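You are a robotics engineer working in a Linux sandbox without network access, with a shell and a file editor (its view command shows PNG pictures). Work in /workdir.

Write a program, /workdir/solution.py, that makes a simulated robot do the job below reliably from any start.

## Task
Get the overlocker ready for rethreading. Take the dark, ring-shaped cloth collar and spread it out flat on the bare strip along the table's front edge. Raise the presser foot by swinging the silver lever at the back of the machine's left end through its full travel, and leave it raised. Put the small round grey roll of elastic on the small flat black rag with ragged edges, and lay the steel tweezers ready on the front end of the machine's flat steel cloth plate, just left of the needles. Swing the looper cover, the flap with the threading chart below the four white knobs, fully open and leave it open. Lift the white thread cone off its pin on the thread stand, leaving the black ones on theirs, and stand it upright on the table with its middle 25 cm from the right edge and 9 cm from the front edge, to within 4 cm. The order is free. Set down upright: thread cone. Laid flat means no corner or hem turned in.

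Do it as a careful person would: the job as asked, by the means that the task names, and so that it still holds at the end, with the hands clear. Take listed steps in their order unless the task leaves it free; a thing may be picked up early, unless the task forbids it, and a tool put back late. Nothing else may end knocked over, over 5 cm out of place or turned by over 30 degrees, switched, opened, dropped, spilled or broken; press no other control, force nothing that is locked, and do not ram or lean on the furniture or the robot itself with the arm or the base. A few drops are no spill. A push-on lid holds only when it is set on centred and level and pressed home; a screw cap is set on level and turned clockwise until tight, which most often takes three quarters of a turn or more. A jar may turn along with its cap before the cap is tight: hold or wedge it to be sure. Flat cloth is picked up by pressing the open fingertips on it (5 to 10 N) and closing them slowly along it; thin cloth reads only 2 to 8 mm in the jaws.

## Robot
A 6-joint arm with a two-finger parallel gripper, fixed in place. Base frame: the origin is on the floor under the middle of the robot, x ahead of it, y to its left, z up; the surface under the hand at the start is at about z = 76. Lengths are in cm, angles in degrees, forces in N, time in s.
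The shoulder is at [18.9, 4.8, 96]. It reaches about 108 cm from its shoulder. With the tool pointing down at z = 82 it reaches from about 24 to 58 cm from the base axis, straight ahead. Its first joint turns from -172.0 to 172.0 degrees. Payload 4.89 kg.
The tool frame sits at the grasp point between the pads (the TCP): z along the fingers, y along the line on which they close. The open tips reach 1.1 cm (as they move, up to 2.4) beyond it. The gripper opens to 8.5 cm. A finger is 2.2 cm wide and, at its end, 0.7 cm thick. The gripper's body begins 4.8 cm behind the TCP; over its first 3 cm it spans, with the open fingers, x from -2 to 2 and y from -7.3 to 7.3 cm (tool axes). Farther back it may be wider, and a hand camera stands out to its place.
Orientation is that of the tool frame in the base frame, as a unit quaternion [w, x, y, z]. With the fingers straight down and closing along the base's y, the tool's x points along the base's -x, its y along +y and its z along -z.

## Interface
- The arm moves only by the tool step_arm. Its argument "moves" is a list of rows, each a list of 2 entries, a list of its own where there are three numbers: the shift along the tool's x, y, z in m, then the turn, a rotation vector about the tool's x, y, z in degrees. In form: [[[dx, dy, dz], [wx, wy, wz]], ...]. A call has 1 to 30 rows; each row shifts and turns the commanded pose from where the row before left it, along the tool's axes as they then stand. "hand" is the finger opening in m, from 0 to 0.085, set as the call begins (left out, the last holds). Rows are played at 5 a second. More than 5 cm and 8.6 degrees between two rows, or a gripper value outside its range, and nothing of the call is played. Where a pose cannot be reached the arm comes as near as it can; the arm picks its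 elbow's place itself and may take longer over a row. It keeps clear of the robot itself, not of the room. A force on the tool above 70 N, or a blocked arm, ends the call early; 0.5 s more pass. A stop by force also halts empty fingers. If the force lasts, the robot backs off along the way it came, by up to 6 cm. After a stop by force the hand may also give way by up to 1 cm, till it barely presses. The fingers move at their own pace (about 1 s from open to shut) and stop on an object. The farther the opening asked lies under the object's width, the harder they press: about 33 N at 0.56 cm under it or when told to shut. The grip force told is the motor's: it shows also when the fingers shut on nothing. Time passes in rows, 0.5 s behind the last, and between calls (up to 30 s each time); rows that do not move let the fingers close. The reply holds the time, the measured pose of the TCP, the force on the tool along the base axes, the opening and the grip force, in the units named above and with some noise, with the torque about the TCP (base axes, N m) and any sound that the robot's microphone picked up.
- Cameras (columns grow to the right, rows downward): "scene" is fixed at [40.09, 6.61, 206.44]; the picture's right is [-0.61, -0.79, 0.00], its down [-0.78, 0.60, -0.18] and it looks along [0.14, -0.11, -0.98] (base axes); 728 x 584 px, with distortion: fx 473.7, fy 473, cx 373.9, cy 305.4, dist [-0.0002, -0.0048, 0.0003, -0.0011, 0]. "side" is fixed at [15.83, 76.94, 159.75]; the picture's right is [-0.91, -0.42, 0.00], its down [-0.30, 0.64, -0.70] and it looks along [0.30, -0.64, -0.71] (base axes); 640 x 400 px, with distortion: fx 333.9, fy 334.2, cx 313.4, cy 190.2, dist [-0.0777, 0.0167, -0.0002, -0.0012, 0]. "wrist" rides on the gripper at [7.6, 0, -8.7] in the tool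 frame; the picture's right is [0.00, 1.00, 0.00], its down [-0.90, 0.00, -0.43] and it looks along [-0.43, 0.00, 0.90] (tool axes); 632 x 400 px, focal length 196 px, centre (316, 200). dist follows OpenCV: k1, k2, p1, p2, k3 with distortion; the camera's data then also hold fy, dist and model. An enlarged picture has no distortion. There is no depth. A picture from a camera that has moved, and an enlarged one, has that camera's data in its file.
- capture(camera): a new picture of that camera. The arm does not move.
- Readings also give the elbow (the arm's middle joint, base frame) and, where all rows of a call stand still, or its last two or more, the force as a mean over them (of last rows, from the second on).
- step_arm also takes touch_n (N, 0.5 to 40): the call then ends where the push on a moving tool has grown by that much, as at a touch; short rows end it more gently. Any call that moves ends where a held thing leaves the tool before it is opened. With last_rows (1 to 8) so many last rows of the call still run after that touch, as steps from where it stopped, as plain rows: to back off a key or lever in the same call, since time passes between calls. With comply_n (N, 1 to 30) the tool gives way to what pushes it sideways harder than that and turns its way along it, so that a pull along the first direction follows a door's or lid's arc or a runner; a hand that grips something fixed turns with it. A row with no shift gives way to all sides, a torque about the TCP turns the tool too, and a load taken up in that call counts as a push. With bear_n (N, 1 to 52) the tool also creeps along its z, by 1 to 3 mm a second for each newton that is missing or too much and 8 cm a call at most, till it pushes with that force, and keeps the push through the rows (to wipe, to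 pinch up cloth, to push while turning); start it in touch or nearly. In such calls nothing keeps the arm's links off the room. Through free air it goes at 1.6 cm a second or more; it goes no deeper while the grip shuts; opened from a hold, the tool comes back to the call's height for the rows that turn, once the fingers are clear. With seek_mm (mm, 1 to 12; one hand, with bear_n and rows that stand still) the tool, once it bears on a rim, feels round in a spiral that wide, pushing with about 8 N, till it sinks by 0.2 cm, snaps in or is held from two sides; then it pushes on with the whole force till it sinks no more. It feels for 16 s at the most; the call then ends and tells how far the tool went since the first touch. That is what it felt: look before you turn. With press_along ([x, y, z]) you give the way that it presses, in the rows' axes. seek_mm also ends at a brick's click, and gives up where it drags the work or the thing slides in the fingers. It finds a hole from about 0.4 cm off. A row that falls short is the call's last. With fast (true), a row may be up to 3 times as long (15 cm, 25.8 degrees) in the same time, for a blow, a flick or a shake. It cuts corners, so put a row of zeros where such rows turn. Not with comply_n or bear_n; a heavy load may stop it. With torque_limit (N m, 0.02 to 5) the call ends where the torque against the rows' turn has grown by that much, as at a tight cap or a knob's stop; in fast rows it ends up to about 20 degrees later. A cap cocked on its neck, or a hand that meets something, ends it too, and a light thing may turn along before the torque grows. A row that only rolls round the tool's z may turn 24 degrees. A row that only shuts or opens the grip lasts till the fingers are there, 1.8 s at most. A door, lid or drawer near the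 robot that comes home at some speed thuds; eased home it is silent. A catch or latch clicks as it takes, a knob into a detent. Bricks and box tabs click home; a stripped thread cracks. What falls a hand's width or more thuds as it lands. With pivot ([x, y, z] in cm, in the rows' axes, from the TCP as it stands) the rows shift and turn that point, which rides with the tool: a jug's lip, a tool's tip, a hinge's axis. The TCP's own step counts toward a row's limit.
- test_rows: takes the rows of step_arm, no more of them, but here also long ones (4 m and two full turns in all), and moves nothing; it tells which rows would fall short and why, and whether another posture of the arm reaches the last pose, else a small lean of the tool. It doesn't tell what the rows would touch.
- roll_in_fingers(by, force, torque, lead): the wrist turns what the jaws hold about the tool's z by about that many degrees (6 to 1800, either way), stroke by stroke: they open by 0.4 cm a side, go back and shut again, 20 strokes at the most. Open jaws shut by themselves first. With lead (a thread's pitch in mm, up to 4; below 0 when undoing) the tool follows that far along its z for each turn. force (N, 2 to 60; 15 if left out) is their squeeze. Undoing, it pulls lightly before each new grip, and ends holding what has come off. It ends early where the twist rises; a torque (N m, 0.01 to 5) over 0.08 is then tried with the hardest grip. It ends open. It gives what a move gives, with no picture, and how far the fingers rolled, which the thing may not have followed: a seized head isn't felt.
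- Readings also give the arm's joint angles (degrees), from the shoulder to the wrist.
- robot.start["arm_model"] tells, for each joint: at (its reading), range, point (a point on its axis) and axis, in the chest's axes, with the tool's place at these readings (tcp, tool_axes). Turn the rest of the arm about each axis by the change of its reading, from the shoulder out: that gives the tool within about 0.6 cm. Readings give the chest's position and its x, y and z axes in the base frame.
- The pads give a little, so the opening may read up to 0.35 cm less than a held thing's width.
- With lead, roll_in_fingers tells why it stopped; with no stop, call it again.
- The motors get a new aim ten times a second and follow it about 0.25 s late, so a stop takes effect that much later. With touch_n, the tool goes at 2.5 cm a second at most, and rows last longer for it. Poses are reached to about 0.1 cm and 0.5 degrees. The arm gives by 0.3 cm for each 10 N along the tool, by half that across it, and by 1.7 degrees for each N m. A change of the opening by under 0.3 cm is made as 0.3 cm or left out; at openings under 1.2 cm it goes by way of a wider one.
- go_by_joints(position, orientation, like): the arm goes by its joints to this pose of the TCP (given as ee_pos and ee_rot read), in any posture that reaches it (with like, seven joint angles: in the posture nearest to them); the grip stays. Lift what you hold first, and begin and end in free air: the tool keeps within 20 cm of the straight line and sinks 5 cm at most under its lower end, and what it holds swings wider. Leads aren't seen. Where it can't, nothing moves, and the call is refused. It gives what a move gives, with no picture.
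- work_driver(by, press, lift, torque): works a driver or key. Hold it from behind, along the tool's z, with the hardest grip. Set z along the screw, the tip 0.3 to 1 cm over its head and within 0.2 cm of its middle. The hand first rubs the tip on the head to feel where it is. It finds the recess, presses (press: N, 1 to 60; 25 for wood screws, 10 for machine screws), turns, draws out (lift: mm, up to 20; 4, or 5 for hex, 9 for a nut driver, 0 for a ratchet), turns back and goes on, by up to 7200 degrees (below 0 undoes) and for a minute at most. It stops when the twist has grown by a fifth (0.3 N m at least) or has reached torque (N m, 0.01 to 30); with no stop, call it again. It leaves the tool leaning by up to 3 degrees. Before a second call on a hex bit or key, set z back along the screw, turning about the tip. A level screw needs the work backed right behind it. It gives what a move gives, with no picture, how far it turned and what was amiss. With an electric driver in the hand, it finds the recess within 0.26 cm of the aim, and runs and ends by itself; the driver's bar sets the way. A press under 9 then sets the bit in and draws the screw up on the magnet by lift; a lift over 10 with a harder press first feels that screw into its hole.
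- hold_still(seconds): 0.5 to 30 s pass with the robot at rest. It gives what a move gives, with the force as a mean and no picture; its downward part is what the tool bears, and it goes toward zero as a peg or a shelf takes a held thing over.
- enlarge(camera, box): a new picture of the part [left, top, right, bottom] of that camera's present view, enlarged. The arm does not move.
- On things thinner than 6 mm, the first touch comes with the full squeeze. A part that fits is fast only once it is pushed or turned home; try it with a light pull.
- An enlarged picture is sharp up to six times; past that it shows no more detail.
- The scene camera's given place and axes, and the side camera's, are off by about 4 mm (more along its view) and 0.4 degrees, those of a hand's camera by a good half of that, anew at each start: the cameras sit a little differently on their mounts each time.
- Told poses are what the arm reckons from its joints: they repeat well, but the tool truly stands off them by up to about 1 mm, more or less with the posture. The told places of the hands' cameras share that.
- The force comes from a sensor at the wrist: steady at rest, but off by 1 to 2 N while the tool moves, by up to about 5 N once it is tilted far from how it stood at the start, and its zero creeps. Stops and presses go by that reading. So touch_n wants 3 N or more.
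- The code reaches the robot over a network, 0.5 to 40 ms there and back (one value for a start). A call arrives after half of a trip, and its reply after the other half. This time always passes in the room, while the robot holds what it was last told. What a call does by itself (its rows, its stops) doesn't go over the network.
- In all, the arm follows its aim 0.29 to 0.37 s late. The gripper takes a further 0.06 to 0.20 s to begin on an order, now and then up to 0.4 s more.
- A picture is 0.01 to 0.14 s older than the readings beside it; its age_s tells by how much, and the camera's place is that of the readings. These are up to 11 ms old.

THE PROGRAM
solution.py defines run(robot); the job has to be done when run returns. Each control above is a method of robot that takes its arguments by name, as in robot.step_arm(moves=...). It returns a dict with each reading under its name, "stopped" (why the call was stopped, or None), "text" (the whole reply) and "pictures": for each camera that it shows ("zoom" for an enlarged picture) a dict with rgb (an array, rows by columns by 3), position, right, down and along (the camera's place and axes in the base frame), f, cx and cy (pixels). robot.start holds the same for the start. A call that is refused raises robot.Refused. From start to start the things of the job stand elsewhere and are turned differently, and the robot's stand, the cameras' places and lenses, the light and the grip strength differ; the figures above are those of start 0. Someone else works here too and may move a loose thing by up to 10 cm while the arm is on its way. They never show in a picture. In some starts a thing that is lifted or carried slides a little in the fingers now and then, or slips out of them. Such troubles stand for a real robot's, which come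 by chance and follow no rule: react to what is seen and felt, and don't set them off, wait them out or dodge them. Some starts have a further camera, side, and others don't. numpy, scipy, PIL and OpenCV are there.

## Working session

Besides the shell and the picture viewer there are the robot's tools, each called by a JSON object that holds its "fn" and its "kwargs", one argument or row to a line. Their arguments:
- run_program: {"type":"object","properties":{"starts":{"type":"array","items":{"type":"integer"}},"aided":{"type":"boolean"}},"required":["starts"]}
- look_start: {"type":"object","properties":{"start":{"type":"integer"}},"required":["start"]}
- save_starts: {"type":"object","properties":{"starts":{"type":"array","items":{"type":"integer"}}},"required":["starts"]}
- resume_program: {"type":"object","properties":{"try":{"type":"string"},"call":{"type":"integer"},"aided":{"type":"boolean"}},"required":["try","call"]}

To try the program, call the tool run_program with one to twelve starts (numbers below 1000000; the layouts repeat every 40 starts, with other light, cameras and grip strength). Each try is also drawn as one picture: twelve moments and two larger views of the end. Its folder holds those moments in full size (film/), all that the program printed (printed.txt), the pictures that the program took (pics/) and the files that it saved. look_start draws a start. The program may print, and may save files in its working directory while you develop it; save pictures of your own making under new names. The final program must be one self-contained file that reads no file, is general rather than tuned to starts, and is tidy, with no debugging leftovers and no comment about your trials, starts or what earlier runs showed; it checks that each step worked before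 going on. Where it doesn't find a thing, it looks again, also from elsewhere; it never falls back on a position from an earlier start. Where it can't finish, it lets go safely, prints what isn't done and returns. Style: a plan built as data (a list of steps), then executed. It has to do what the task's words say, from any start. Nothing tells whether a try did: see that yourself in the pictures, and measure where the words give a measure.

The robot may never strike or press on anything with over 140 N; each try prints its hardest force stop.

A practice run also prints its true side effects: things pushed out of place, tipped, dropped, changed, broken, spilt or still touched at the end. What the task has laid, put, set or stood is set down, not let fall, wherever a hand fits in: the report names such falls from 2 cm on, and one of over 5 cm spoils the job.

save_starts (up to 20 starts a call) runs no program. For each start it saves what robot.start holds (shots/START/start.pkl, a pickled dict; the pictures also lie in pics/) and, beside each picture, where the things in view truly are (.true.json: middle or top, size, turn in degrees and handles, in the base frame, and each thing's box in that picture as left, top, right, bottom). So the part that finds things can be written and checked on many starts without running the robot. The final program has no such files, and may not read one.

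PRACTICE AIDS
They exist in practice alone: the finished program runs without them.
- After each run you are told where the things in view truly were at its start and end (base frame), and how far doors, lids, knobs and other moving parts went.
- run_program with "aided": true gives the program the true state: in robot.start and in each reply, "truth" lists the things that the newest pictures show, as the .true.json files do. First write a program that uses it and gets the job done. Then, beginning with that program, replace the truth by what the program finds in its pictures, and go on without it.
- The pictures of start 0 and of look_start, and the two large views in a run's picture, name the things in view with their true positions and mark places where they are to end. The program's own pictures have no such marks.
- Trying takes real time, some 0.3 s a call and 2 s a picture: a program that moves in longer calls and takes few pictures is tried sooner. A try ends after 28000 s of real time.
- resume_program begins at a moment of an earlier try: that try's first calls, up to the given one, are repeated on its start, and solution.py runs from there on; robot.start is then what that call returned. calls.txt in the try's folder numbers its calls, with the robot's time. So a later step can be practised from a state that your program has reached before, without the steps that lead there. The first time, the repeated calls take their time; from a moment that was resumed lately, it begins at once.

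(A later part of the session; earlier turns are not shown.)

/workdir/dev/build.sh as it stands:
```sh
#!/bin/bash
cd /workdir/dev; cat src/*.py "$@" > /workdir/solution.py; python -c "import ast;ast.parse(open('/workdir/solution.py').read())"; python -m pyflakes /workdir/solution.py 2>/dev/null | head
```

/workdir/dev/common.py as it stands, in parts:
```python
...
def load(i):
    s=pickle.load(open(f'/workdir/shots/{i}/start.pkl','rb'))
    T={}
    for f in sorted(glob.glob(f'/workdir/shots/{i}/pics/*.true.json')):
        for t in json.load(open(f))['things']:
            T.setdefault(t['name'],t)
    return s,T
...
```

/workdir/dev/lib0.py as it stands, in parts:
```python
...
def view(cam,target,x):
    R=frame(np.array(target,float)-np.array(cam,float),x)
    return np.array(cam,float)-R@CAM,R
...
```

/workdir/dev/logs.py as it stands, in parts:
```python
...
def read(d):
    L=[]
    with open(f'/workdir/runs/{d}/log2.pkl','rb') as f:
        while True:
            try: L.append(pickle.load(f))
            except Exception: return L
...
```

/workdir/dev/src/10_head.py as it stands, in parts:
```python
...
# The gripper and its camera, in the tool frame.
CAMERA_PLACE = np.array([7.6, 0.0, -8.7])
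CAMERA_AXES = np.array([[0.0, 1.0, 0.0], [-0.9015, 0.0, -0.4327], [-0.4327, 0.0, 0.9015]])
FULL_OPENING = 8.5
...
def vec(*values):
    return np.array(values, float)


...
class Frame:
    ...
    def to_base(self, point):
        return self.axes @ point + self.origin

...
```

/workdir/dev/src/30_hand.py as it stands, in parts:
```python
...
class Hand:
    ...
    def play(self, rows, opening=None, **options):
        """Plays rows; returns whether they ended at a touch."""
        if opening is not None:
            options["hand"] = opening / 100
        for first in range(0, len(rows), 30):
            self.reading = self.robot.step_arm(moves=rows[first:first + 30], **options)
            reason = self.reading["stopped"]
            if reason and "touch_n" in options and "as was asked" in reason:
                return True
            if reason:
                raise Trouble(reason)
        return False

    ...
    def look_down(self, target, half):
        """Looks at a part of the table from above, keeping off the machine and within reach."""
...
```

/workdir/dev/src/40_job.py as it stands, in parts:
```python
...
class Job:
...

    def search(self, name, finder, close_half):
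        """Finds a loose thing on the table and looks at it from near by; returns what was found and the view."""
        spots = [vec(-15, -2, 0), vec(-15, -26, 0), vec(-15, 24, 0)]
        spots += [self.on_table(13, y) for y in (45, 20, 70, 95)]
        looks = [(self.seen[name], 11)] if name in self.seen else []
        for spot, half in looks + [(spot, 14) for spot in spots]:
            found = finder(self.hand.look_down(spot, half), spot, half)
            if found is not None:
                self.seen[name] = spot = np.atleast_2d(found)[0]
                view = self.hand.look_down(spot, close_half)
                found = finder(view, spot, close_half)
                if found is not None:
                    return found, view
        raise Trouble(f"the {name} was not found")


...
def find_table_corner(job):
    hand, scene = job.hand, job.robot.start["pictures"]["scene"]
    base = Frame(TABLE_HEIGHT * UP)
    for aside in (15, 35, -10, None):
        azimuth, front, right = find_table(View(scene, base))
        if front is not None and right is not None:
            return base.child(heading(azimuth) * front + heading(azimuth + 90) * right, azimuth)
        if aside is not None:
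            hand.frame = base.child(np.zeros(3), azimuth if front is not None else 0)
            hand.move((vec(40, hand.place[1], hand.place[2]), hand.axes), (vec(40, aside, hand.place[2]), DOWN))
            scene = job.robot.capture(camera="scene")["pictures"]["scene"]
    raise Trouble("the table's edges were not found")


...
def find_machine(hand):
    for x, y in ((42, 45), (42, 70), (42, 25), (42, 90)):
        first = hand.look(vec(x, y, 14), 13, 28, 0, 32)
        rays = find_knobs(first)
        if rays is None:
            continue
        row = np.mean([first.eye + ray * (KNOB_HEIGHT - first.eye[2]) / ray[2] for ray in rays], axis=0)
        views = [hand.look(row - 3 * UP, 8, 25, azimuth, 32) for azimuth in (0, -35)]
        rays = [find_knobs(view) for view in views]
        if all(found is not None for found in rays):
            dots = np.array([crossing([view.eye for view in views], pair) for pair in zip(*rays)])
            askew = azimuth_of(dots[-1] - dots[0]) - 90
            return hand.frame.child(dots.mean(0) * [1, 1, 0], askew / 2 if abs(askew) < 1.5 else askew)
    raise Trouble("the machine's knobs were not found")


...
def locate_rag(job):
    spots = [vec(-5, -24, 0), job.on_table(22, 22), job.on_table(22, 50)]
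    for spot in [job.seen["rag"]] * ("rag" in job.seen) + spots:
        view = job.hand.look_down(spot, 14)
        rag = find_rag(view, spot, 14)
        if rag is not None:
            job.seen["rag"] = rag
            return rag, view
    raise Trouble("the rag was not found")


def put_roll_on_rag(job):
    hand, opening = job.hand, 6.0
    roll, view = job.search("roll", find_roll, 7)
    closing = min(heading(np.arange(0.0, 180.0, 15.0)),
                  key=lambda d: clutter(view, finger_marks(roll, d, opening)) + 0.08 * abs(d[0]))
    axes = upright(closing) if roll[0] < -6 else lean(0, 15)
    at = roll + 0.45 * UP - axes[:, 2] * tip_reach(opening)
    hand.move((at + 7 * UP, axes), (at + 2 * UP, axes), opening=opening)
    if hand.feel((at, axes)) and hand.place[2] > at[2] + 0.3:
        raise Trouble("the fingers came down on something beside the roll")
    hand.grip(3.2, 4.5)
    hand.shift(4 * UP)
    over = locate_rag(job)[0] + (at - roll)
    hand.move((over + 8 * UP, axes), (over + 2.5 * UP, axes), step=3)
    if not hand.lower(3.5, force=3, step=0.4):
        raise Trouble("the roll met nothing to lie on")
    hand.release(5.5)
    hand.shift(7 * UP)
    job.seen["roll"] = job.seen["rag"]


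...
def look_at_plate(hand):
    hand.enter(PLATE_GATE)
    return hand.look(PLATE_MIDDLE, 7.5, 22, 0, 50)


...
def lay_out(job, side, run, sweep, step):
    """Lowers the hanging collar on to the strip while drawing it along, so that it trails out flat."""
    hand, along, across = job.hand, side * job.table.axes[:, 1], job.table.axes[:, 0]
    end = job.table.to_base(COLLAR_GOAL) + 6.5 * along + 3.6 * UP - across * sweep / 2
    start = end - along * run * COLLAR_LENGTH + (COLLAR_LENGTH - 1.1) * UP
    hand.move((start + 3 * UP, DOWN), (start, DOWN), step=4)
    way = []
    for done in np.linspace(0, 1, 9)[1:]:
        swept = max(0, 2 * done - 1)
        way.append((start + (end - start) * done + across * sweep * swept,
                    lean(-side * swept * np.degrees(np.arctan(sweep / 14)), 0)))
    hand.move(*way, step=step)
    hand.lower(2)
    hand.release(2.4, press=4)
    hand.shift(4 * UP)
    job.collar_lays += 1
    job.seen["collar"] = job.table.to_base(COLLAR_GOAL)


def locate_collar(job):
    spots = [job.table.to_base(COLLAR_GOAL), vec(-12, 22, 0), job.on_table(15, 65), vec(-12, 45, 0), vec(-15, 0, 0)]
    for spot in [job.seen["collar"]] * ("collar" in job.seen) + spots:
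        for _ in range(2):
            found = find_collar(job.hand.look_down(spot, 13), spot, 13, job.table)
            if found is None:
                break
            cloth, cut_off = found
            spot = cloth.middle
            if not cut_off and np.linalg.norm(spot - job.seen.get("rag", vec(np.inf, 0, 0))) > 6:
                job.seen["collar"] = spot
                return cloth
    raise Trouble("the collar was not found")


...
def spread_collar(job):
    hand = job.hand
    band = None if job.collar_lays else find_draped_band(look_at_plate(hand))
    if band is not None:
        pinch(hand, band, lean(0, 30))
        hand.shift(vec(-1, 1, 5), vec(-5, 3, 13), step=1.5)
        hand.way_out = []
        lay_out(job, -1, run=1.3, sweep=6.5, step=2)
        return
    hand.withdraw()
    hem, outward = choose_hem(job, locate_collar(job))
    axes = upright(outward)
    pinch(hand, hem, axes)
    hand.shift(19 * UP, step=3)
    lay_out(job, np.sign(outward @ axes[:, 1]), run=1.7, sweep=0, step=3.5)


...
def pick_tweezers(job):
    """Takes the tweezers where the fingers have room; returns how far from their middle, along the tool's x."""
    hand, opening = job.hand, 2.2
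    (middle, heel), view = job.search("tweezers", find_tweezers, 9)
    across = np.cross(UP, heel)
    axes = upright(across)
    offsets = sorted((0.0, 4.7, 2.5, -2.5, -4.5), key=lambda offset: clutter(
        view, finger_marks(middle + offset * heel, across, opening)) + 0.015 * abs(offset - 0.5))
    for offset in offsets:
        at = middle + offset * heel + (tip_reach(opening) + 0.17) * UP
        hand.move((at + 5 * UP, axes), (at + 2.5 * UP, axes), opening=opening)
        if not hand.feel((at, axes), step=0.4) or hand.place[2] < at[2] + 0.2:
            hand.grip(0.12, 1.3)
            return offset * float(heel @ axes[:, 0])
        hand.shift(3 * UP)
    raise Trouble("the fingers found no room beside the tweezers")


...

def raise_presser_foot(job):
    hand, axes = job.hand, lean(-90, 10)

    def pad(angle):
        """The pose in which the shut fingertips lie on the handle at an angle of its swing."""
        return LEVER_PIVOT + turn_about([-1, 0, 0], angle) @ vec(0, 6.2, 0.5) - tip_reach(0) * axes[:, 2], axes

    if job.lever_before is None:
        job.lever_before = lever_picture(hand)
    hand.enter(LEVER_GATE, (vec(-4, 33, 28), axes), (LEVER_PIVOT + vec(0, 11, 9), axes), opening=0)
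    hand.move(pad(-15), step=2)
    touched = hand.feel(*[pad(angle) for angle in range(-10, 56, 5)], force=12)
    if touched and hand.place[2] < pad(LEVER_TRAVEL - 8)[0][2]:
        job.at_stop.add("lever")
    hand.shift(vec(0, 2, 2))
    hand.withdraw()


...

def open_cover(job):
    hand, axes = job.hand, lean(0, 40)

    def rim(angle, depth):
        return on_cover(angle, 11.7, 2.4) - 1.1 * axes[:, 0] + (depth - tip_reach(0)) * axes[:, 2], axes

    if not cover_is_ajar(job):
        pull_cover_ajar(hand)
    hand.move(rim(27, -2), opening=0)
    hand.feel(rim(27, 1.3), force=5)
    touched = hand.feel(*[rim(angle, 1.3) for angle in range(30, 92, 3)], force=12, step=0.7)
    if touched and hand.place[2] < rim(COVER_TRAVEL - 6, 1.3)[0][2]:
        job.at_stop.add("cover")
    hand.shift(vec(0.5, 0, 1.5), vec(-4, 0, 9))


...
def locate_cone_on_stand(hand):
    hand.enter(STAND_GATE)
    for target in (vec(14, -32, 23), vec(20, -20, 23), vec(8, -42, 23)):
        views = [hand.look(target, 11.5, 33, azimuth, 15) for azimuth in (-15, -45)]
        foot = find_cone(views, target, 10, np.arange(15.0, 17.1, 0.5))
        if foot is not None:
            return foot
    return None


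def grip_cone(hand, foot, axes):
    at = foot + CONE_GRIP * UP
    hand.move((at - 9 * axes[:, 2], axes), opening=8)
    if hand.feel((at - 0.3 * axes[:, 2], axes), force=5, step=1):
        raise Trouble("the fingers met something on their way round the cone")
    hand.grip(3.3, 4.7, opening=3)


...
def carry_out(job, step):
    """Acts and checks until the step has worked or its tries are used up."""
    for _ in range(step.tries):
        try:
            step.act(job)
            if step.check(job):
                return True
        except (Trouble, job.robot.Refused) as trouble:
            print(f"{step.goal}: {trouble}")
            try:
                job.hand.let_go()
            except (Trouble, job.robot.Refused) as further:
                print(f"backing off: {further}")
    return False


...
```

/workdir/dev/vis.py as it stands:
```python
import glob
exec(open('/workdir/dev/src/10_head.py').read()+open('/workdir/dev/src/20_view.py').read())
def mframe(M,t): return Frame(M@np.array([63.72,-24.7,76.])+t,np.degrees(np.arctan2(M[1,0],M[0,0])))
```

{"fn": "run_program", "kwargs": {
  "starts": [49,68,75]
}}

```text
start 49: the program crashed; ended at 39 s after 27 calls; force stops 0; side effects: elastic roll is still touched; picture: runs/023_start49/film.png
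truly, at the start (base frame, cm): collar middle [63.3, -11.9, 80.2], its own corners [[61.8, -9.3, 76.1], [60.1, -16.4, 77.1], [66.8, -16.6, 82.6], [68.8, -7.5, 76.3]], 67% lying open; sewing table front top [35.5, -19.0, 76.0], turned -90.0 degrees; foot lifter lever middle [83.0, -15.2, 95.0], turned to -0.0 degrees (shut 0.0, open 40.0); elastic roll middle [51.8, -43.3, 76.6], turned -76.0 degrees; rag middle [60.3, -57.3, 76.2], its own corners [[58.2, -48.6, 76.1], [55.4, -63.9, 76.2], [66.0, -64.8, 76.1], [64.4, -50.1, 76.1]], 100% lying open; tweezers middle [42.8, -39.4, 76.4], turned 43.0 degrees; cloth plate top [66.0, -17.0, 82.5], turned -90.0 degrees; looper cover middle [66.7, -33.3, 84.5], turned to -0.0 degrees (shut 0.0, open 80.0); part-used thread cone middle [78.2, -67.4, 98.4], turned -30.0 degrees; lamp head middle [65.2, -22.2, 108.6], turned to 0.0 degrees (shut -50.0, open 50.0); foot pressure screw middle [75.8, -21.0, 100.6], turned to 0.0 degrees (shut -180.0, open 180.0); shirt front piece middle [66.5, 8.0, 76.3], its own corners [[54.1, 19.9, 76.3], [57.5, -3.2, 76.3], [83.1, 1.8, 76.1], [72.7, 17.2, 76.5]], 100% lying open; needle bar middle [69.1, -21.6, 87.6], slid to 0.0 (shut 0.0, open 2.0); left needle tension knob middle [65.8, -29.9, 93.7], turned to 0.0 degrees (shut -120.0, open 120.0)
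truly, at the end (base frame, cm): collar middle [63.3, -11.9, 80.2], its own corners [[61.8, -9.3, 76.1], [60.1, -16.4, 77.1], [66.8, -16.6, 82.6], [68.8, -7.5, 76.3]], 67% lying open; sewing table front top [35.5, -19.0, 76.0], turned -90.0 degrees; foot lifter lever middle [83.0, -15.2, 95.0], turned to -0.0 degrees (shut 0.0, open 40.0); elastic roll middle [46.9, -42.2, 80.6], turned -72.0 degrees; rag middle [60.3, -57.3, 76.2], its own corners [[58.2, -48.6, 76.1], [55.4, -63.9, 76.2], [66.0, -64.8, 76.1], [64.4, -50.1, 76.1]], 100% lying open; tweezers middle [42.8, -39.4, 76.4], turned 43.0 degrees; cloth plate top [66.0, -17.0, 82.5], turned -90.0 degrees; looper cover middle [66.7, -33.3, 84.5], turned to -0.0 degrees (shut 0.0, open 80.0); part-used thread cone middle [78.2, -67.4, 98.4], turned -30.0 degrees; tweezers arm middle [43.0, -40.0, 76.4], turned to -0.0 degrees (shut 0.0, open 4.0); threading wire middle [61.3, -41.4, 76.2], turned -92.0 degrees; threading wire middle [60.8, -38.7, 76.2], turned -102.0 degrees; taped pin magnet middle [60.8, -35.5, 76.8], turned -96.0 degrees; sew key middle [68.0, -43.0, 81.5], slid to -0.0 (shut 0.0, open 0.2); minus key middle [68.0, -43.0, 84.0], slid to -0.0 (shut 0.0, open 0.2); auto key middle [68.0, -47.4, 81.5], slid to -0.0 (shut 0.0, open 0.2)
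truly, parts that move: foot lifter lever turns from 0 (shut) to 40 (open) degrees: -0 at the start, -0 to -0 on the way, -0 at the end; looper cover turns from 0 (shut) to 80 (open) degrees: -0 at the start, -0 to -0 on the way, -0 at the end; lamp head turns from -50 (shut) to 50 (open) degrees: 0 at the start, 0 to 0 on the way, 0 at the end; foot pressure screw turns from -180 (shut) to 180 (open) degrees: 0 at the start, 0 to 0 on the way, 0 at the end; needle bar slides from 0 (shut) to 20 (open) mm: 0 at the start, 0 to 0 on the way, 0 at the end; left needle tension knob turns from -120 (shut) to 120 (open) degrees: 0 at the start, 0 to 0 on the way, 0 at the end; presser foot slides from 0 (shut) to 8 (open) mm: -0 at the start, -0 to -0 on the way, -0 at the end; tweezers arm turns from 0 (shut) to 4 (open) degrees: -0 at the start, -0 to -0 on the way, -0 at the end
put the roll of elastic on the rag: the fingers closed to 0.00 cm, which is not the thing
Traceback (most recent call last):
  File "solution.py", line 1082, in run
    if (step.act is not survey and not workplace_is_known(job)) or not carry_out(job, step):
                                                                       ~~~~~~~~~^^^^^^^^^^^
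  File "solution.py", line 1067, in carry_out
    step.act(job)
    ~~~~~~~~^^^^^
  File "solution.py", line 1115, in act
    def act(job): note('STEP',step.goal); step.act(job)
                                          ~~~~~~~~^^^^^
  File "solution.py", line 695, in put_roll_on_rag
    over = locate_rag(job)[0] + (at - roll)
           ~~~~~~~~~~^^^^^
  File "solution.py", line 674, in locate_rag
    for spot in [job.seen["rag"]] * ("rag" in job.seen) + spots:
                 ~~~~~~~~^^^^^^^
KeyError: 'rag'

start 68: the program crashed; ended at 24 s after 17 calls; force stops 0; side effects: elastic roll is still touched; picture: runs/023_start68/film.png
truly, at the start (base frame, cm): collar middle [63.3, 8.1, 80.2], its own corners [[61.8, 10.7, 76.1], [60.1, 3.6, 77.1], [66.8, 3.4, 82.6], [68.8, 12.5, 76.3]], 67% lying open; sewing table front top [35.5, 1.0, 76.0], turned -90.0 degrees; foot lifter lever middle [83.0, 4.8, 95.0], turned to -0.0 degrees (shut 0.0, open 40.0); elastic roll middle [45.7, -16.0, 76.6], turned 14.0 degrees; rag middle [60.3, -37.3, 76.2], its own corners [[58.2, -28.6, 76.1], [55.4, -43.9, 76.2], [66.0, -44.8, 76.1], [64.4, -30.1, 76.1]], 100% lying open; tweezers middle [57.2, -17.4, 76.4], turned -82.0 degrees; cloth plate top [66.0, 3.0, 82.5], turned -90.0 degrees; looper cover middle [66.7, -13.3, 84.5], turned to -0.0 degrees (shut 0.0, open 80.0); part-used thread cone middle [78.2, -47.4, 98.4], turned -30.0 degrees; machine thread middle [70.8, -28.5, 106.5]; machine thread middle [74.2, -25.7, 106.5]; needle magnet middle [70.4, -26.5, 98.8], turned -70.0 degrees; lower looper tension knob middle [65.8, -19.5, 93.7], turned to 0.0 degrees (shut -120.0, open 120.0); upper looper tension knob middle [65.8, -16.3, 93.7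], turned to 0.0 degrees (shut -120.0, open 120.0); machine thread middle [78.0, -19.7, 107.5]; lamp button middle [76.7, -25.3, 100.9], slid to -0.0 (shut 0.0, open 0.2)
truly, at the end (base frame, cm): collar middle [63.3, 8.1, 80.2], its own corners [[61.8, 10.7, 76.1], [60.1, 3.6, 77.1], [66.8, 3.4, 82.6], [68.8, 12.5, 76.3]], 67% lying open; sewing table front top [35.5, 1.0, 76.0], turned -90.0 degrees; foot lifter lever middle [83.0, 4.8, 95.0], turned to -0.0 degrees (shut 0.0, open 40.0); elastic roll middle [45.7, -15.9, 80.6], turned 14.0 degrees; rag middle [60.3, -37.3, 76.2], its own corners [[58.2, -28.6, 76.1], [55.4, -43.9, 76.2], [66.0, -44.8, 76.1], [64.4, -30.1, 76.1]], 100% lying open; tweezers middle [57.2, -17.4, 76.4], turned -82.0 degrees; cloth plate top [66.0, 3.0, 82.5], turned -90.0 degrees; looper cover middle [66.7, -13.3, 84.5], turned to -0.0 degrees (shut 0.0, open 80.0); part-used thread cone middle [78.2, -47.4, 98.4], turned -30.0 degrees; tweezers arm middle [56.6, -17.2, 76.4], turned to -0.0 degrees (shut 0.0, open 4.0); taped pin magnet middle [60.8, -15.5, 76.8], turned -96.0 degrees; threading wire middle [60.8, -18.7, 76.2], turned -102.0 degrees; threading wire middle [61.3, -21.4, 76.2], turned -92.0 degrees; trimmings tray middle [63.4, -6.8, 76.6], turned -90.0 degrees; upper looper tension knob middle [65.8, -16.3, 93.7], turned to 0.0 degrees (shut -120.0, open 120.0); right needle tension knob middle [65.8, -13.1, 93.7], turned to 0.0 degrees (shut -120.0, open 120.0)
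truly, parts that move: foot lifter lever turns from 0 (shut) to 40 (open) degrees: -0 at the start, -0 to -0 on the way, -0 at the end; looper cover turns from 0 (shut) to 80 (open) degrees: -0 at the start, -0 to -0 on the way, -0 at the end; lower looper tension knob turns from -120 (shut) to 120 (open) degrees: 0 at the start, 0 to 0 on the way, 0 at the end; upper looper tension knob turns from -120 (shut) to 120 (open) degrees: 0 at the start, 0 to 0 on the way, 0 at the end; lamp button slides from 0 (shut) to 2 (open) mm: -0 at the start, -0 to -0 on the way, -0 at the end; lamp head turns from -50 (shut) to 50 (open) degrees: 0 at the start, 0 to 0 on the way, 0 at the end; right needle tension knob turns from -120 (shut) to 120 (open) degrees: 0 at the start, 0 to 0 on the way, 0 at the end; needle bar slides from 0 (shut) to 20 (open) mm: 0 at the start, 0 to 0 on the way, 0 at the end
Traceback (most recent call last):
  File "solution.py", line 1082, in run
    if (step.act is not survey and not workplace_is_known(job)) or not carry_out(job, step):
                                                                       ~~~~~~~~~^^^^^^^^^^^
  File "solution.py", line 1067, in carry_out
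    step.act(job)
    ~~~~~~~~^^^^^
  File "solution.py", line 1115, in act
    def act(job): note('STEP',step.goal); step.act(job)
                                          ~~~~~~~~^^^^^
  File "solution.py", line 695, in put_roll_on_rag
    over = locate_rag(job)[0] + (at - roll)
           ~~~~~~~~~~^^^^^
  File "solution.py", line 674, in locate_rag
    for spot in [job.seen["rag"]] * ("rag" in job.seen) + spots:
                 ~~~~~~~~^^^^^^^
KeyError: 'rag'

start 75: the program crashed; ended at 22 s after 17 calls; force stops 0; side effects: elastic roll is still touched; picture: runs/023_start75/film.png
truly, at the start (base frame, cm): collar middle [63.3, -21.9, 80.2], its own corners [[61.8, -19.3, 76.1], [60.1, -26.4, 77.1], [66.8, -26.6, 82.6], [68.8, -17.5, 76.3]], 67% lying open; sewing table front top [35.5, -29.0, 76.0], turned -90.0 degrees; foot lifter lever middle [83.0, -25.2, 95.0], turned to -0.0 degrees (shut 0.0, open 40.0); elastic roll middle [43.7, -49.5, 76.6], turned -17.0 degrees; rag middle [60.3, -67.3, 76.2], its own corners [[58.2, -58.6, 76.1], [55.4, -73.9, 76.2], [66.0, -74.8, 76.1], [64.4, -60.1, 76.1]], 100% lying open; tweezers middle [52.9, -51.6, 76.4], turned -117.0 degrees; cloth plate top [66.0, -27.0, 82.5], turned -90.0 degrees; looper cover middle [66.7, -43.3, 84.5], turned to -0.0 degrees (shut 0.0, open 80.0); part-used thread cone middle [78.2, -77.4, 98.4], turned -30.0 degrees; lamp head middle [65.2, -32.2, 108.6], turned to 0.0 degrees (shut -50.0, open 50.0)
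truly, at the end (base frame, cm): collar middle [63.3, -21.9, 80.2], its own corners [[61.8, -19.3, 76.1], [60.1, -26.4, 77.1], [66.8, -26.6, 82.6], [68.8, -17.5, 76.3]], 67% lying open; sewing table front top [35.5, -29.0, 76.0], turned -90.0 degrees; foot lifter lever middle [83.0, -25.2, 95.0], turned to -0.0 degrees (shut 0.0, open 40.0); elastic roll middle [43.7, -49.5, 80.6], turned -17.0 degrees; rag middle [60.3, -67.3, 76.2], its own corners [[58.2, -58.6, 76.1], [55.4, -73.9, 76.2], [66.0, -74.8, 76.1], [64.4, -60.1, 76.1]], 100% lying open; tweezers middle [52.9, -51.6, 76.4], turned -117.0 degrees; cloth plate top [66.0, -27.0, 82.5], turned -90.0 degrees; looper cover middle [66.7, -43.3, 84.5], turned to -0.0 degrees (shut 0.0, open 80.0); part-used thread cone middle [78.2, -77.4, 98.4], turned -30.0 degrees; tweezers arm middle [52.4, -51.1, 76.4], turned to -0.0 degrees (shut 0.0, open 4.0); threading wire middle [60.8, -48.7, 76.2], turned -102.0 degrees; threading wire middle [61.3, -51.4, 76.2], turned -92.0 degrees; taped pin magnet middle [60.8, -45.5, 76.8], turned -96.0 degrees; cloth trimming middle [63.0, -36.8, 76.6]; trimmings tray middle [63.4, -36.8, 76.6], turned -90.0 degrees; cloth trimming middle [63.8, -36.8, 76.6]
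truly, parts that move: foot lifter lever turns from 0 (shut) to 40 (open) degrees: -0 at the start, -0 to -0 on the way, -0 at the end; looper cover turns from 0 (shut) to 80 (open) degrees: -0 at the start, -0 to -0 on the way, -0 at the end; lamp head turns from -50 (shut) to 50 (open) degrees: 0 at the start, 0 to 0 on the way, 0 at the end; needle bar slides from 0 (shut) to 20 (open) mm: 0 at the start, 0 to 0 on the way, 0 at the end; left needle tension knob turns from -120 (shut) to 120 (open) degrees: 0 at the start, 0 to 0 on the way, 0 at the end; presser foot slides from 0 (shut) to 8 (open) mm: -0 at the start, -0 to -0 on the way, -0 at the end; upper looper tension knob turns from -120 (shut) to 120 (open) degrees: 0 at the start, 0 to 0 on the way, 0 at the end; right needle tension knob turns from -120 (shut) to 120 (open) degrees: 0 at the start, 0 to 0 on the way, 0 at the end
Traceback (most recent call last):
  File "solution.py", line 1082, in run
    if (step.act is not survey and not workplace_is_known(job)) or not carry_out(job, step):
                                                                       ~~~~~~~~~^^^^^^^^^^^
  File "solution.py", line 1067, in carry_out
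    step.act(job)
    ~~~~~~~~^^^^^
  File "solution.py", line 1115, in act
    def act(job): note('STEP',step.goal); step.act(job)
                                          ~~~~~~~~^^^^^
  File "solution.py", line 695, in put_roll_on_rag
    over = locate_rag(job)[0] + (at - roll)
           ~~~~~~~~~~^^^^^
  File "solution.py", line 674, in locate_rag
    for spot in [job.seen["rag"]] * ("rag" in job.seen) + spots:
                 ~~~~~~~~^^^^^^^
KeyError: 'rag'
```

```bash
cd /workdir/dev; python - <<'E'
p='src/40_job.py'; s=open(p).read()
s=s.replace('''    def search(self, name, finder, close_half):''','''    def last_seen(self, name):
        return [self.seen[name]] if name in self.seen else []

    def search(self, name, finder, close_half):''')
s=s.replace('''        looks = [(self.seen[name], 11)] if name in self.seen else []
        for spot, half in looks + [(spot, 14) for spot in spots]:
            found = finder(self.hand.look_down(spot, half), spot, half)
''','''        for spot in self.last_seen(name) + spots:
            found = finder(self.hand.look_down(spot, 14), spot, 14)
''')
s=s.replace('[job.seen["rag"]] * ("rag" in job.seen)','job.last_seen("rag")').replace('[job.seen["collar"]] * ("collar" in job.seen)','job.last_seen("collar")')
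s=s.replace('np.linalg.norm(spot - job.seen.get("rag", vec(np.inf, 0, 0))) > 6','all(np.linalg.norm(spot - rag) > 6 for rag in job.last_seen("rag"))')
s=s.replace('''        except (Trouble, job.robot.Refused) as trouble:
            print(f"{step.goal}: {trouble}")''','''        except Exception as trouble:
            print(f"{step.goal}: {trouble!r}")''')
open(p,'w').write(s)
E
cat > mock.py <<'E'
import sys,os,pickle,traceback,numpy as np,cv2
from scipy.spatial.transform import Rotation as Rot
os.chdir('/tmp'); 
G={}; exec(''.join(open(f'/workdir/dev/src/{f}').read() for f in sorted(os.listdir('/workdir/dev/src'))),G)
class Refused(Exception): pass
class R:
    Refused=Refused
    def __init__(s):
        s.start=pickle.load(open('/workdir/shots/0/start.pkl','rb')); s.p=np.array(s.start['ee_pos']); w,x,y,z=s.start['ee_rot']; s.R=Rot.from_quat([x,y,z,w]); s.op=8.5; s.n=0
    def step_arm(s,moves,hand=None,touch_n=None,bear_n=None,press_along=None):
        assert 1<=len(moves)<=30; s.n+=1
        for d,w in moves:
            assert np.linalg.norm(d)<=0.05 and np.linalg.norm(w)<=8.6,(d,w); s.p=s.p+s.R.apply(d)*100; s.R=s.R*Rot.from_rotvec(np.radians(w))
        st=None; fr=[f.name for f in traceback.extract_stack()]; line=[f.line for f in traceback.extract_stack() if f.filename=='<string>']
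        if hand is not None:
            assert 0<=hand<=0.085; s.op=hand*100
            if 'grip' in fr: s.op=3.9 if 'put_roll_on_rag' in fr or 'grip_cone' in fr else 3.4 if 'open_cover' in fr else 0.4
        if touch_n and ('lower' in fr or 'raise_presser_foot' in fr or 'open_cover' in fr): st='as was asked'
        x,y,z,w=s.R.as_quat(); return dict(ee_pos=s.p.tolist(),ee_rot=[w,x,y,z],opening=s.op,force=[0,0,0],moment=[0,0,0],stopped=st,clock=0,text='',grasp_force=0)
    def test_rows(s,moves): assert len(moves)<=30; return dict(text='every row is in reach')
    def capture(s,camera): return dict(pictures=s.start['pictures'])
    def enlarge(s,camera,box):
        assert 0<=box[0]<box[2]<=632 and 0<=box[1]<box[3]<=400,box
        k=632/(box[2]-box[0]); A=s.R.apply(G['CAMERA_AXES'])
        return dict(pictures=dict(zoom=dict(rgb=np.random.randint(150,200,(400,632,3),np.uint8),position=s.p+s.R.apply(G['CAMERA_PLACE']),right=A[0],down=A[1],along=A[2],f=196*k,cx=(316-box[0])*k,cy=(200-box[1])*k)))
v=G['vec']; rng=np.random.default_rng(int(sys.argv[1]) if len(sys.argv)>1 else 0); P=float(sys.argv[2]) if len(sys.argv)>2 else 0
def patch(n,f):
    o=G[n]
    def g(*a,**k): o(*a,**k); return None if rng.random()<P else f(*a,**k)
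    G[n]=g
def knobs(view):
    d=np.array([[0,y,17.65] for y in (-4.8,-1.6,1.6,4.8)])+[41.7,45.3,0]-view.eye; return [G['unit'](x) for x in d]
patch('find_knobs',knobs); patch('find_rag',lambda *a:v(-3.5,-22.6,0)); patch('find_roll',lambda vw,c,h,floor=0:v(-3.5,-22.6,.2) if floor else v(-15,0,0))
patch('find_tweezers',lambda vw,c,h,floor=0,az=0:(G['PLATE_MIDDLE'] if floor else v(-20,0,0),G['heading'](rng.uniform(0,360))))
patch('find_draped_band',lambda vw:v(-1.3,18.4,6.6)); patch('find_cone',lambda vs,c,h,z:v(14.5,-32.7,16) if len(vs)>1 else c+v(rng.uniform(0,3),0,0))
def collar(vw,c,h,t):
    pts=G['grid'](t.to_base(G['COLLAR_GOAL']),13,13,.1,.4); m=np.zeros(pts.shape[:2],np.uint8); cv2.ellipse(m,(130,130),(int(rng.uniform(60,95)),65),0,0,360,1,-1)
    if rng.random()<.7: cv2.ellipse(m,(140,130),(40,25),0,0,360,0,-1)
    return G['Cloth'](m>0,pts),False
patch('find_collar',collar)
pr=print
def show(*a):
    pr(*a); e=sys.exc_info()[1]
    if e is not None and not isinstance(e,G['Trouble']): traceback.print_exc()
G['print']=show
r=R(); G['run'](r); print('calls',r.n)
E
python mock.py 0 2>&1 | tail -30; python mock.py 1 0.3 2>&1 | sort | uniq -c | tail -20; head -60 ../runs/023_start49/log.txt | cut -c1-150
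```

```text
Not done: raise the presser foot; open the looper cover
calls 131
      1 Not done: raise the presser foot; open the looper cover
      1 calls 190
    find_table #0 (np.float64(0.30000000000000115), np.float64(22.24999999999135), np.float64(-79.65000000000286))
      play 3 8.5  [19.97 87.56 38.78] F [0.2, 0.1, 0.2] op 8.53 t 2.1 
      play 7 None  [16.93 79.97 14.04] F [0.1, -0.2, 0.2] op 8.53 t 4.2 
    camera_offset #0 [0.08 0.02 0.56]
      play 10 None  [29.68 45.02 28.67] F [-0.4, 0.5, 2.4] op 8.53 t 7.1 
    find_knobs #1 True
      play 1 None  [31.7  44.57 27.68] F [-0.3, 0.4, 3.0] op 8.53 t 8.1 
      play 5 None  [33.29 50.14 27.73] F [-0.8, 0.3, 2.9] op 8.53 t 9.9 
    find_knobs #3 True
    find_knobs #3 True
CHECK find the table and the machine True
STEP put the roll of elastic on the rag
      play 7 None  [-14.51  -2.01  31.28] F [0.2, -0.3, -0.2] op 8.53 t 12.1 
    find_roll #4 [-11.97  -8.7    0.  ]
      play 5 None  [-10.99  -8.86  11.29] F [0.0, -0.2, 0.9] op 8.53 t 14.6 
    find_roll #5 [-11.83  -8.55   0.  ]
      play 6 6.0  [-11.81  -8.64   4.34] F [-0.2, 0.2, 0.5] op 6.05 t 16.7 
      play 5 None {'touch_n': 4.0} [-11.82  -8.5    2.36] F [0.0, -0.1, 0.2] op 6.05 t 18.4 
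      play 4 0.0  [-11.78  -8.48   2.4 ] F [0.9, 1.0, 2.4] op 0.0 t 21.1 
      play 2 None  [-11.78  -8.48   2.4 ] F [0.7, 0.9, 2.7] op 0.0 t 22.2 
      play 3 2.5  [-11.79  -8.49   2.4 ] F [-0.1, 0.1, 3.1] op 2.48 t 24.1 
      play 9 None {'touch_n': 15} [-11.85  -8.4   11.3 ] F [0.2, -0.5, -0.6] op 2.48 t 28.4 
STEP put the roll of elastic on the rag
      play 4 None  [-11.01  -8.79  22.73] F [0.1, 0.0, 0.1] op 2.48 t 29.9 
    find_roll #6 [-16.82  -7.39   0.  ]
      play 3 None  [-12.75  -7.33  11.29] F [-0.1, -0.3, 0.2] op 2.48 t 31.8 
    find_roll #7 [-16.83  -7.42   0.  ]
      play 6 6.0  [-16.79  -7.47   4.31] F [0.1, -0.1, 0.4] op 6.01 t 33.9 
      play 4 None {'touch_n': 4.0} [-16.89  -7.45   2.33] F [0.0, -0.5, 0.5] op 6.01 t 35.4 
      play 4 0.0  [-16.89  -7.44   2.34] F [0.0, -0.4, 0.7] op 3.96 t 37.5 
      play 2 None  [-16.89  -7.42   6.27] F [0.3, -0.1, -0.1] op 3.96 t 38.6 
```

```bash
cd /workdir/dev; sed -i 's/at = roll + 0.45 \* UP - axes\[:, 2\] \* tip_reach(opening)/at = roll + 0.3 * UP - axes[:, 2] * tip_reach(2 * ROLL_RADIUS)/' src/40_job.py; ./build.sh devlog.py
```

```text
(no output)
```

{"fn": "run_program", "kwargs": {
  "starts": [49,68,75]
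}}

```text
start 49: the program ran to its end; ended at 282 s after 180 calls; force stops 0; side effects: none; picture: runs/024_start49/film.png
truly, at the start (base frame, cm): collar middle [63.3, -11.9, 80.2], its own corners [[61.8, -9.3, 76.1], [60.1, -16.4, 77.1], [66.8, -16.6, 82.6], [68.8, -7.5, 76.3]], 67% lying open; sewing table front top [35.5, -19.0, 76.0], turned -90.0 degrees; foot lifter lever middle [83.0, -15.2, 95.0], turned to -0.0 degrees (shut 0.0, open 40.0); elastic roll middle [51.8, -43.3, 76.6], turned -76.0 degrees; rag middle [60.3, -57.3, 76.2], its own corners [[58.2, -48.6, 76.1], [55.4, -63.9, 76.2], [66.0, -64.8, 76.1], [64.4, -50.1, 76.1]], 100% lying open; tweezers middle [42.8, -39.4, 76.4], turned 43.0 degrees; cloth plate top [66.0, -17.0, 82.5], turned -90.0 degrees; looper cover middle [66.7, -33.3, 84.5], turned to -0.0 degrees (shut 0.0, open 80.0); part-used thread cone middle [78.2, -67.4, 98.4], turned -30.0 degrees; lamp head middle [65.2, -22.2, 108.6], turned to 0.0 degrees (shut -50.0, open 50.0); foot pressure screw middle [75.8, -21.0, 100.6], turned to 0.0 degrees (shut -180.0, open 180.0); shirt front piece middle [66.5, 8.0, 76.3], its own corners [[54.1, 19.9, 76.3], [57.5, -3.2, 76.3], [83.1, 1.8, 76.1], [72.7, 17.2, 76.5]], 100% lying open; needle bar middle [69.1, -21.6, 87.6], slid to 0.0 (shut 0.0, open 2.0); left needle tension knob middle [65.8, -29.9, 93.7], turned to 0.0 degrees (shut -120.0, open 120.0)
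truly, at the end (base frame, cm): collar middle [37.7, 12.5, 76.3], its own corners [[31.9, 16.6, 76.1], [33.5, 4.9, 76.1], [43.9, 8.9, 76.1], [38.1, 23.4, 76.1]], 100% lying open; sewing table front top [35.5, -19.0, 76.0], turned -90.0 degrees; foot lifter lever middle [83.0, -16.1, 92.6], turned to 40.0 degrees (shut 0.0, open 40.0); elastic roll middle [60.4, -57.3, 76.7], turned -76.0 degrees; rag middle [60.4, -57.0, 76.1], its own corners [[58.4, -48.3, 76.1], [55.5, -63.6, 76.2], [66.1, -64.6, 76.1], [64.6, -49.8, 76.1]], 100% lying open; tweezers middle [66.0, -16.0, 82.9], turned 54.0 degrees; cloth plate top [66.0, -17.0, 82.5], turned -90.0 degrees; looper cover middle [59.8, -33.3, 79.2], turned to 80.0 degrees (shut 0.0, open 80.0); part-used thread cone middle [31.2, -54.6, 82.4], turned -12.0 degrees; machine thread middle [70.8, -48.5, 106.5]; needle magnet middle [70.4, -46.5, 98.8], turned -70.0 degrees; lower looper tension knob middle [65.8, -39.5, 93.7], turned to 0.0 degrees (shut -120.0, open 120.0); machine thread middle [74.2, -45.7, 106.5]; upper looper tension knob middle [65.8, -36.3, 93.7], turned to 0.0 degrees (shut -120.0, open 120.0); right needle tension knob middle [65.8, -33.1, 93.7], turned to 0.0 degrees (shut -120.0, open 120.0); lamp button middle [76.7, -45.3, 100.9], slid to -0.0 (shut 0.0, open 0.2)
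truly, parts that move: foot lifter lever turns from 0 (shut) to 40 (open) degrees: -0 at the start, -0 to 40 on the way, 40 at the end; looper cover turns from 0 (shut) to 80 (open) degrees: -0 at the start, -0 to 80 on the way, 80 at the end; lamp head turns from -50 (shut) to 50 (open) degrees: 0 at the start, 0 to 0 on the way, 0 at the end; foot pressure screw turns from -180 (shut) to 180 (open) degrees: 0 at the start, 0 to 0 on the way, 0 at the end; needle bar slides from 0 (shut) to 20 (open) mm: 0 at the start, 0 to 0 on the way, 0 at the end; left needle tension knob turns from -120 (shut) to 120 (open) degrees: 0 at the start, 0 to 0 on the way, 0 at the end; presser foot slides from 0 (shut) to 8 (open) mm: -0 at the start, -0 to 8 on the way, 8 at the end; tweezers arm turns from 0 (shut) to 4 (open) degrees: -0 at the start, -0 to 4.4 on the way, -0 at the end
stand the white cone on the table: Trouble('the white cone was not found')
stand the white cone on the table: Trouble('the white cone was not found')
stand the white cone on the table: Trouble('the white cone was not found')
stand the white cone on the table: Trouble('the white cone was not found')
Not done: stand the white cone on the table

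start 68: the program ran to its end; ended at 932 s after 546 calls; force stops 0; side effects: none; picture: runs/024_start68/film.png
truly, at the start (base frame, cm): collar middle [63.3, 8.1, 80.2], its own corners [[61.8, 10.7, 76.1], [60.1, 3.6, 77.1], [66.8, 3.4, 82.6], [68.8, 12.5, 76.3]], 67% lying open; sewing table front top [35.5, 1.0, 76.0], turned -90.0 degrees; foot lifter lever middle [83.0, 4.8, 95.0], turned to -0.0 degrees (shut 0.0, open 40.0); elastic roll middle [45.7, -16.0, 76.6], turned 14.0 degrees; rag middle [60.3, -37.3, 76.2], its own corners [[58.2, -28.6, 76.1], [55.4, -43.9, 76.2], [66.0, -44.8, 76.1], [64.4, -30.1, 76.1]], 100% lying open; tweezers middle [57.2, -17.4, 76.4], turned -82.0 degrees; cloth plate top [66.0, 3.0, 82.5], turned -90.0 degrees; looper cover middle [66.7, -13.3, 84.5], turned to -0.0 degrees (shut 0.0, open 80.0); part-used thread cone middle [78.2, -47.4, 98.4], turned -30.0 degrees; machine thread middle [70.8, -28.5, 106.5]; machine thread middle [74.2, -25.7, 106.5]; needle magnet middle [70.4, -26.5, 98.8], turned -70.0 degrees; lower looper tension knob middle [65.8, -19.5, 93.7], turned to 0.0 degrees (shut -120.0, open 120.0); upper looper tension knob middle [65.8, -16.3, 93.7], turned to 0.0 degrees (shut -120.0, open 120.0); machine thread middle [78.0, -19.7, 107.5]; lamp button middle [76.7, -25.3, 100.9], slid to -0.0 (shut 0.0, open 0.2)
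truly, at the end (base frame, cm): collar middle [38.1, 36.1, 76.5], its own corners [[41.1, 29.2, 76.4], [44.8, 40.4, 76.1], [35.4, 42.5, 76.3], [32.0, 27.7, 76.1]], 100% lying open; sewing table front top [35.5, 1.0, 76.0], turned -90.0 degrees; foot lifter lever middle [83.0, 3.9, 92.6], turned to 40.0 degrees (shut 0.0, open 40.0); elastic roll middle [60.3, -37.2, 76.7], turned 14.0 degrees; rag middle [60.3, -37.8, 76.1], its own corners [[58.5, -29.0, 76.2], [55.3, -44.3, 76.1], [65.8, -45.5, 76.1], [64.7, -30.7, 76.1]], 100% lying open; tweezers middle [66.2, 3.5, 82.9], turned -124.0 degrees; cloth plate top [66.0, 3.0, 82.5], turned -90.0 degrees; looper cover middle [59.8, -13.3, 79.2], turned to 80.0 degrees (shut 0.0, open 80.0); part-used thread cone middle [30.9, -34.5, 82.4], turned -5.0 degrees; lower looper tension knob middle [65.8, -19.5, 93.7], turned to 0.0 degrees (shut -120.0, open 120.0); plus key middle [68.0, -27.4, 84.0], slid to -0.0 (shut 0.0, open 0.2)
truly, parts that move: foot lifter lever turns from 0 (shut) to 40 (open) degrees: -0 at the start, -0 to 40 on the way, 40 at the end; looper cover turns from 0 (shut) to 80 (open) degrees: -0 at the start, -0 to 80 on the way, 80 at the end; lower looper tension knob turns from -120 (shut) to 120 (open) degrees: 0 at the start, 0 to 0 on the way, 0 at the end; upper looper tension knob turns from -120 (shut) to 120 (open) degrees: 0 at the start, 0 to 0 on the way, 0 at the end; lamp button slides from 0 (shut) to 2 (open) mm: -0 at the start, -0 to -0 on the way, -0 at the end; lamp head turns from -50 (shut) to 50 (open) degrees: 0 at the start, 0 to 0 on the way, 0 at the end; right needle tension knob turns from -120 (shut) to 120 (open) degrees: 0 at the start, 0 to 0 on the way, 0 at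 the end; needle bar slides from 0 (shut) to 20 (open) mm: 0 at the start, 0 to 0 on the way, 0 at the end
All done.

start 75: the program ran to its end; ended at 424 s after 240 calls; force stops 0; side effects: none; picture: runs/024_start75/film.png
truly, at the start (base frame, cm): collar middle [63.3, -21.9, 80.2], its own corners [[61.8, -19.3, 76.1], [60.1, -26.4, 77.1], [66.8, -26.6, 82.6], [68.8, -17.5, 76.3]], 67% lying open; sewing table front top [35.5, -29.0, 76.0], turned -90.0 degrees; foot lifter lever middle [83.0, -25.2, 95.0], turned to -0.0 degrees (shut 0.0, open 40.0); elastic roll middle [43.7, -49.5, 76.6], turned -17.0 degrees; rag middle [60.3, -67.3, 76.2], its own corners [[58.2, -58.6, 76.1], [55.4, -73.9, 76.2], [66.0, -74.8, 76.1], [64.4, -60.1, 76.1]], 100% lying open; tweezers middle [52.9, -51.6, 76.4], turned -117.0 degrees; cloth plate top [66.0, -27.0, 82.5], turned -90.0 degrees; looper cover middle [66.7, -43.3, 84.5], turned to -0.0 degrees (shut 0.0, open 80.0); part-used thread cone middle [78.2, -77.4, 98.4], turned -30.0 degrees; lamp head middle [65.2, -32.2, 108.6], turned to 0.0 degrees (shut -50.0, open 50.0)
truly, at the end (base frame, cm): collar middle [38.9, 2.1, 76.3], its own corners [[33.8, 7.7, 76.1], [33.5, -4.1, 76.1], [44.5, -3.0, 76.1], [41.8, 12.3, 76.1]], 100% lying open; sewing table front top [35.5, -29.0, 76.0], turned -90.0 degrees; foot lifter lever middle [83.0, -26.1, 92.6], turned to 40.0 degrees (shut 0.0, open 40.0); elastic roll middle [58.5, -68.4, 76.7], turned 10.0 degrees; rag middle [60.2, -67.5, 76.1], its own corners [[58.3, -58.9, 76.1], [55.2, -73.9, 76.1], [65.8, -75.2, 76.1], [64.5, -60.4, 76.1]], 100% lying open; tweezers middle [66.2, -27.0, 82.9], turned -126.0 degrees; cloth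 plate top [66.0, -27.0, 82.5], turned -90.0 degrees; looper cover middle [59.8, -43.3, 79.2], turned to 80.0 degrees (shut 0.0, open 80.0); part-used thread cone middle [29.9, -65.4, 82.4], turned 11.0 degrees; machine thread middle [70.8, -58.5, 106.5]; needle magnet middle [70.4, -56.5, 98.8], turned -70.0 degrees; lower looper tension knob middle [65.8, -49.5, 93.7], turned to 0.0 degrees (shut -120.0, open 120.0); machine thread middle [74.2, -55.7, 106.5]; upper looper tension knob middle [65.8, -46.3, 93.7], turned to 0.0 degrees (shut -120.0, open 120.0); right needle tension knob middle [65.8, -43.1, 93.7], turned to 0.0 degrees (shut -120.0, open 120.0); lamp button middle [76.7, -55.3, 100.9], slid to -0.0 (shut 0.0, open 0.2)
truly, parts that move: foot lifter lever turns from 0 (shut) to 40 (open) degrees: -0 at the start, -0 to 40 on the way, 40 at the end; looper cover turns from 0 (shut) to 80 (open) degrees: -0 at the start, -0 to 80 on the way, 80 at the end; lamp head turns from -50 (shut) to 50 (open) degrees: 0 at the start, 0 to 0 on the way, 0 at the end; needle bar slides from 0 (shut) to 20 (open) mm: 0 at the start, 0 to 0 on the way, 0 at the end; left needle tension knob turns from -120 (shut) to 120 (open) degrees: 0 at the start, 0 to 0 on the way, 0 at the end; presser foot slides from 0 (shut) to 8 (open) mm: -0 at the start, -0 to 8 on the way, 8 at the end; upper looper tension knob turns from -120 (shut) to 120 (open) degrees: 0 at the start, 0 to 0 on the way, 0 at the end; right needle tension knob turns from -120 (shut) to 120 (open) degrees: 0 at the start, 0 to 0 on the way, 0 at the end
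put the roll of elastic on the rag: Trouble('a pose was out of reach')
put the roll of elastic on the rag: Trouble('a pose was out of reach')
put the roll of elastic on the rag: Trouble('a pose was out of reach')
put the roll of elastic on the rag: Trouble('a pose was out of reach')
put the roll of elastic on the rag: Trouble('a pose was out of reach')
put the roll of elastic on the rag: Trouble('a pose was out of reach')
stand the white cone on the table: Trouble('the white cone was not found')
stand the white cone on the table: Trouble('the white cone was not found')
stand the white cone on the table: Trouble('the white cone was not found')
stand the white cone on the table: Trouble('the white cone was not found')
Not done: put the roll of elastic on the rag; stand the white cone on the table
```

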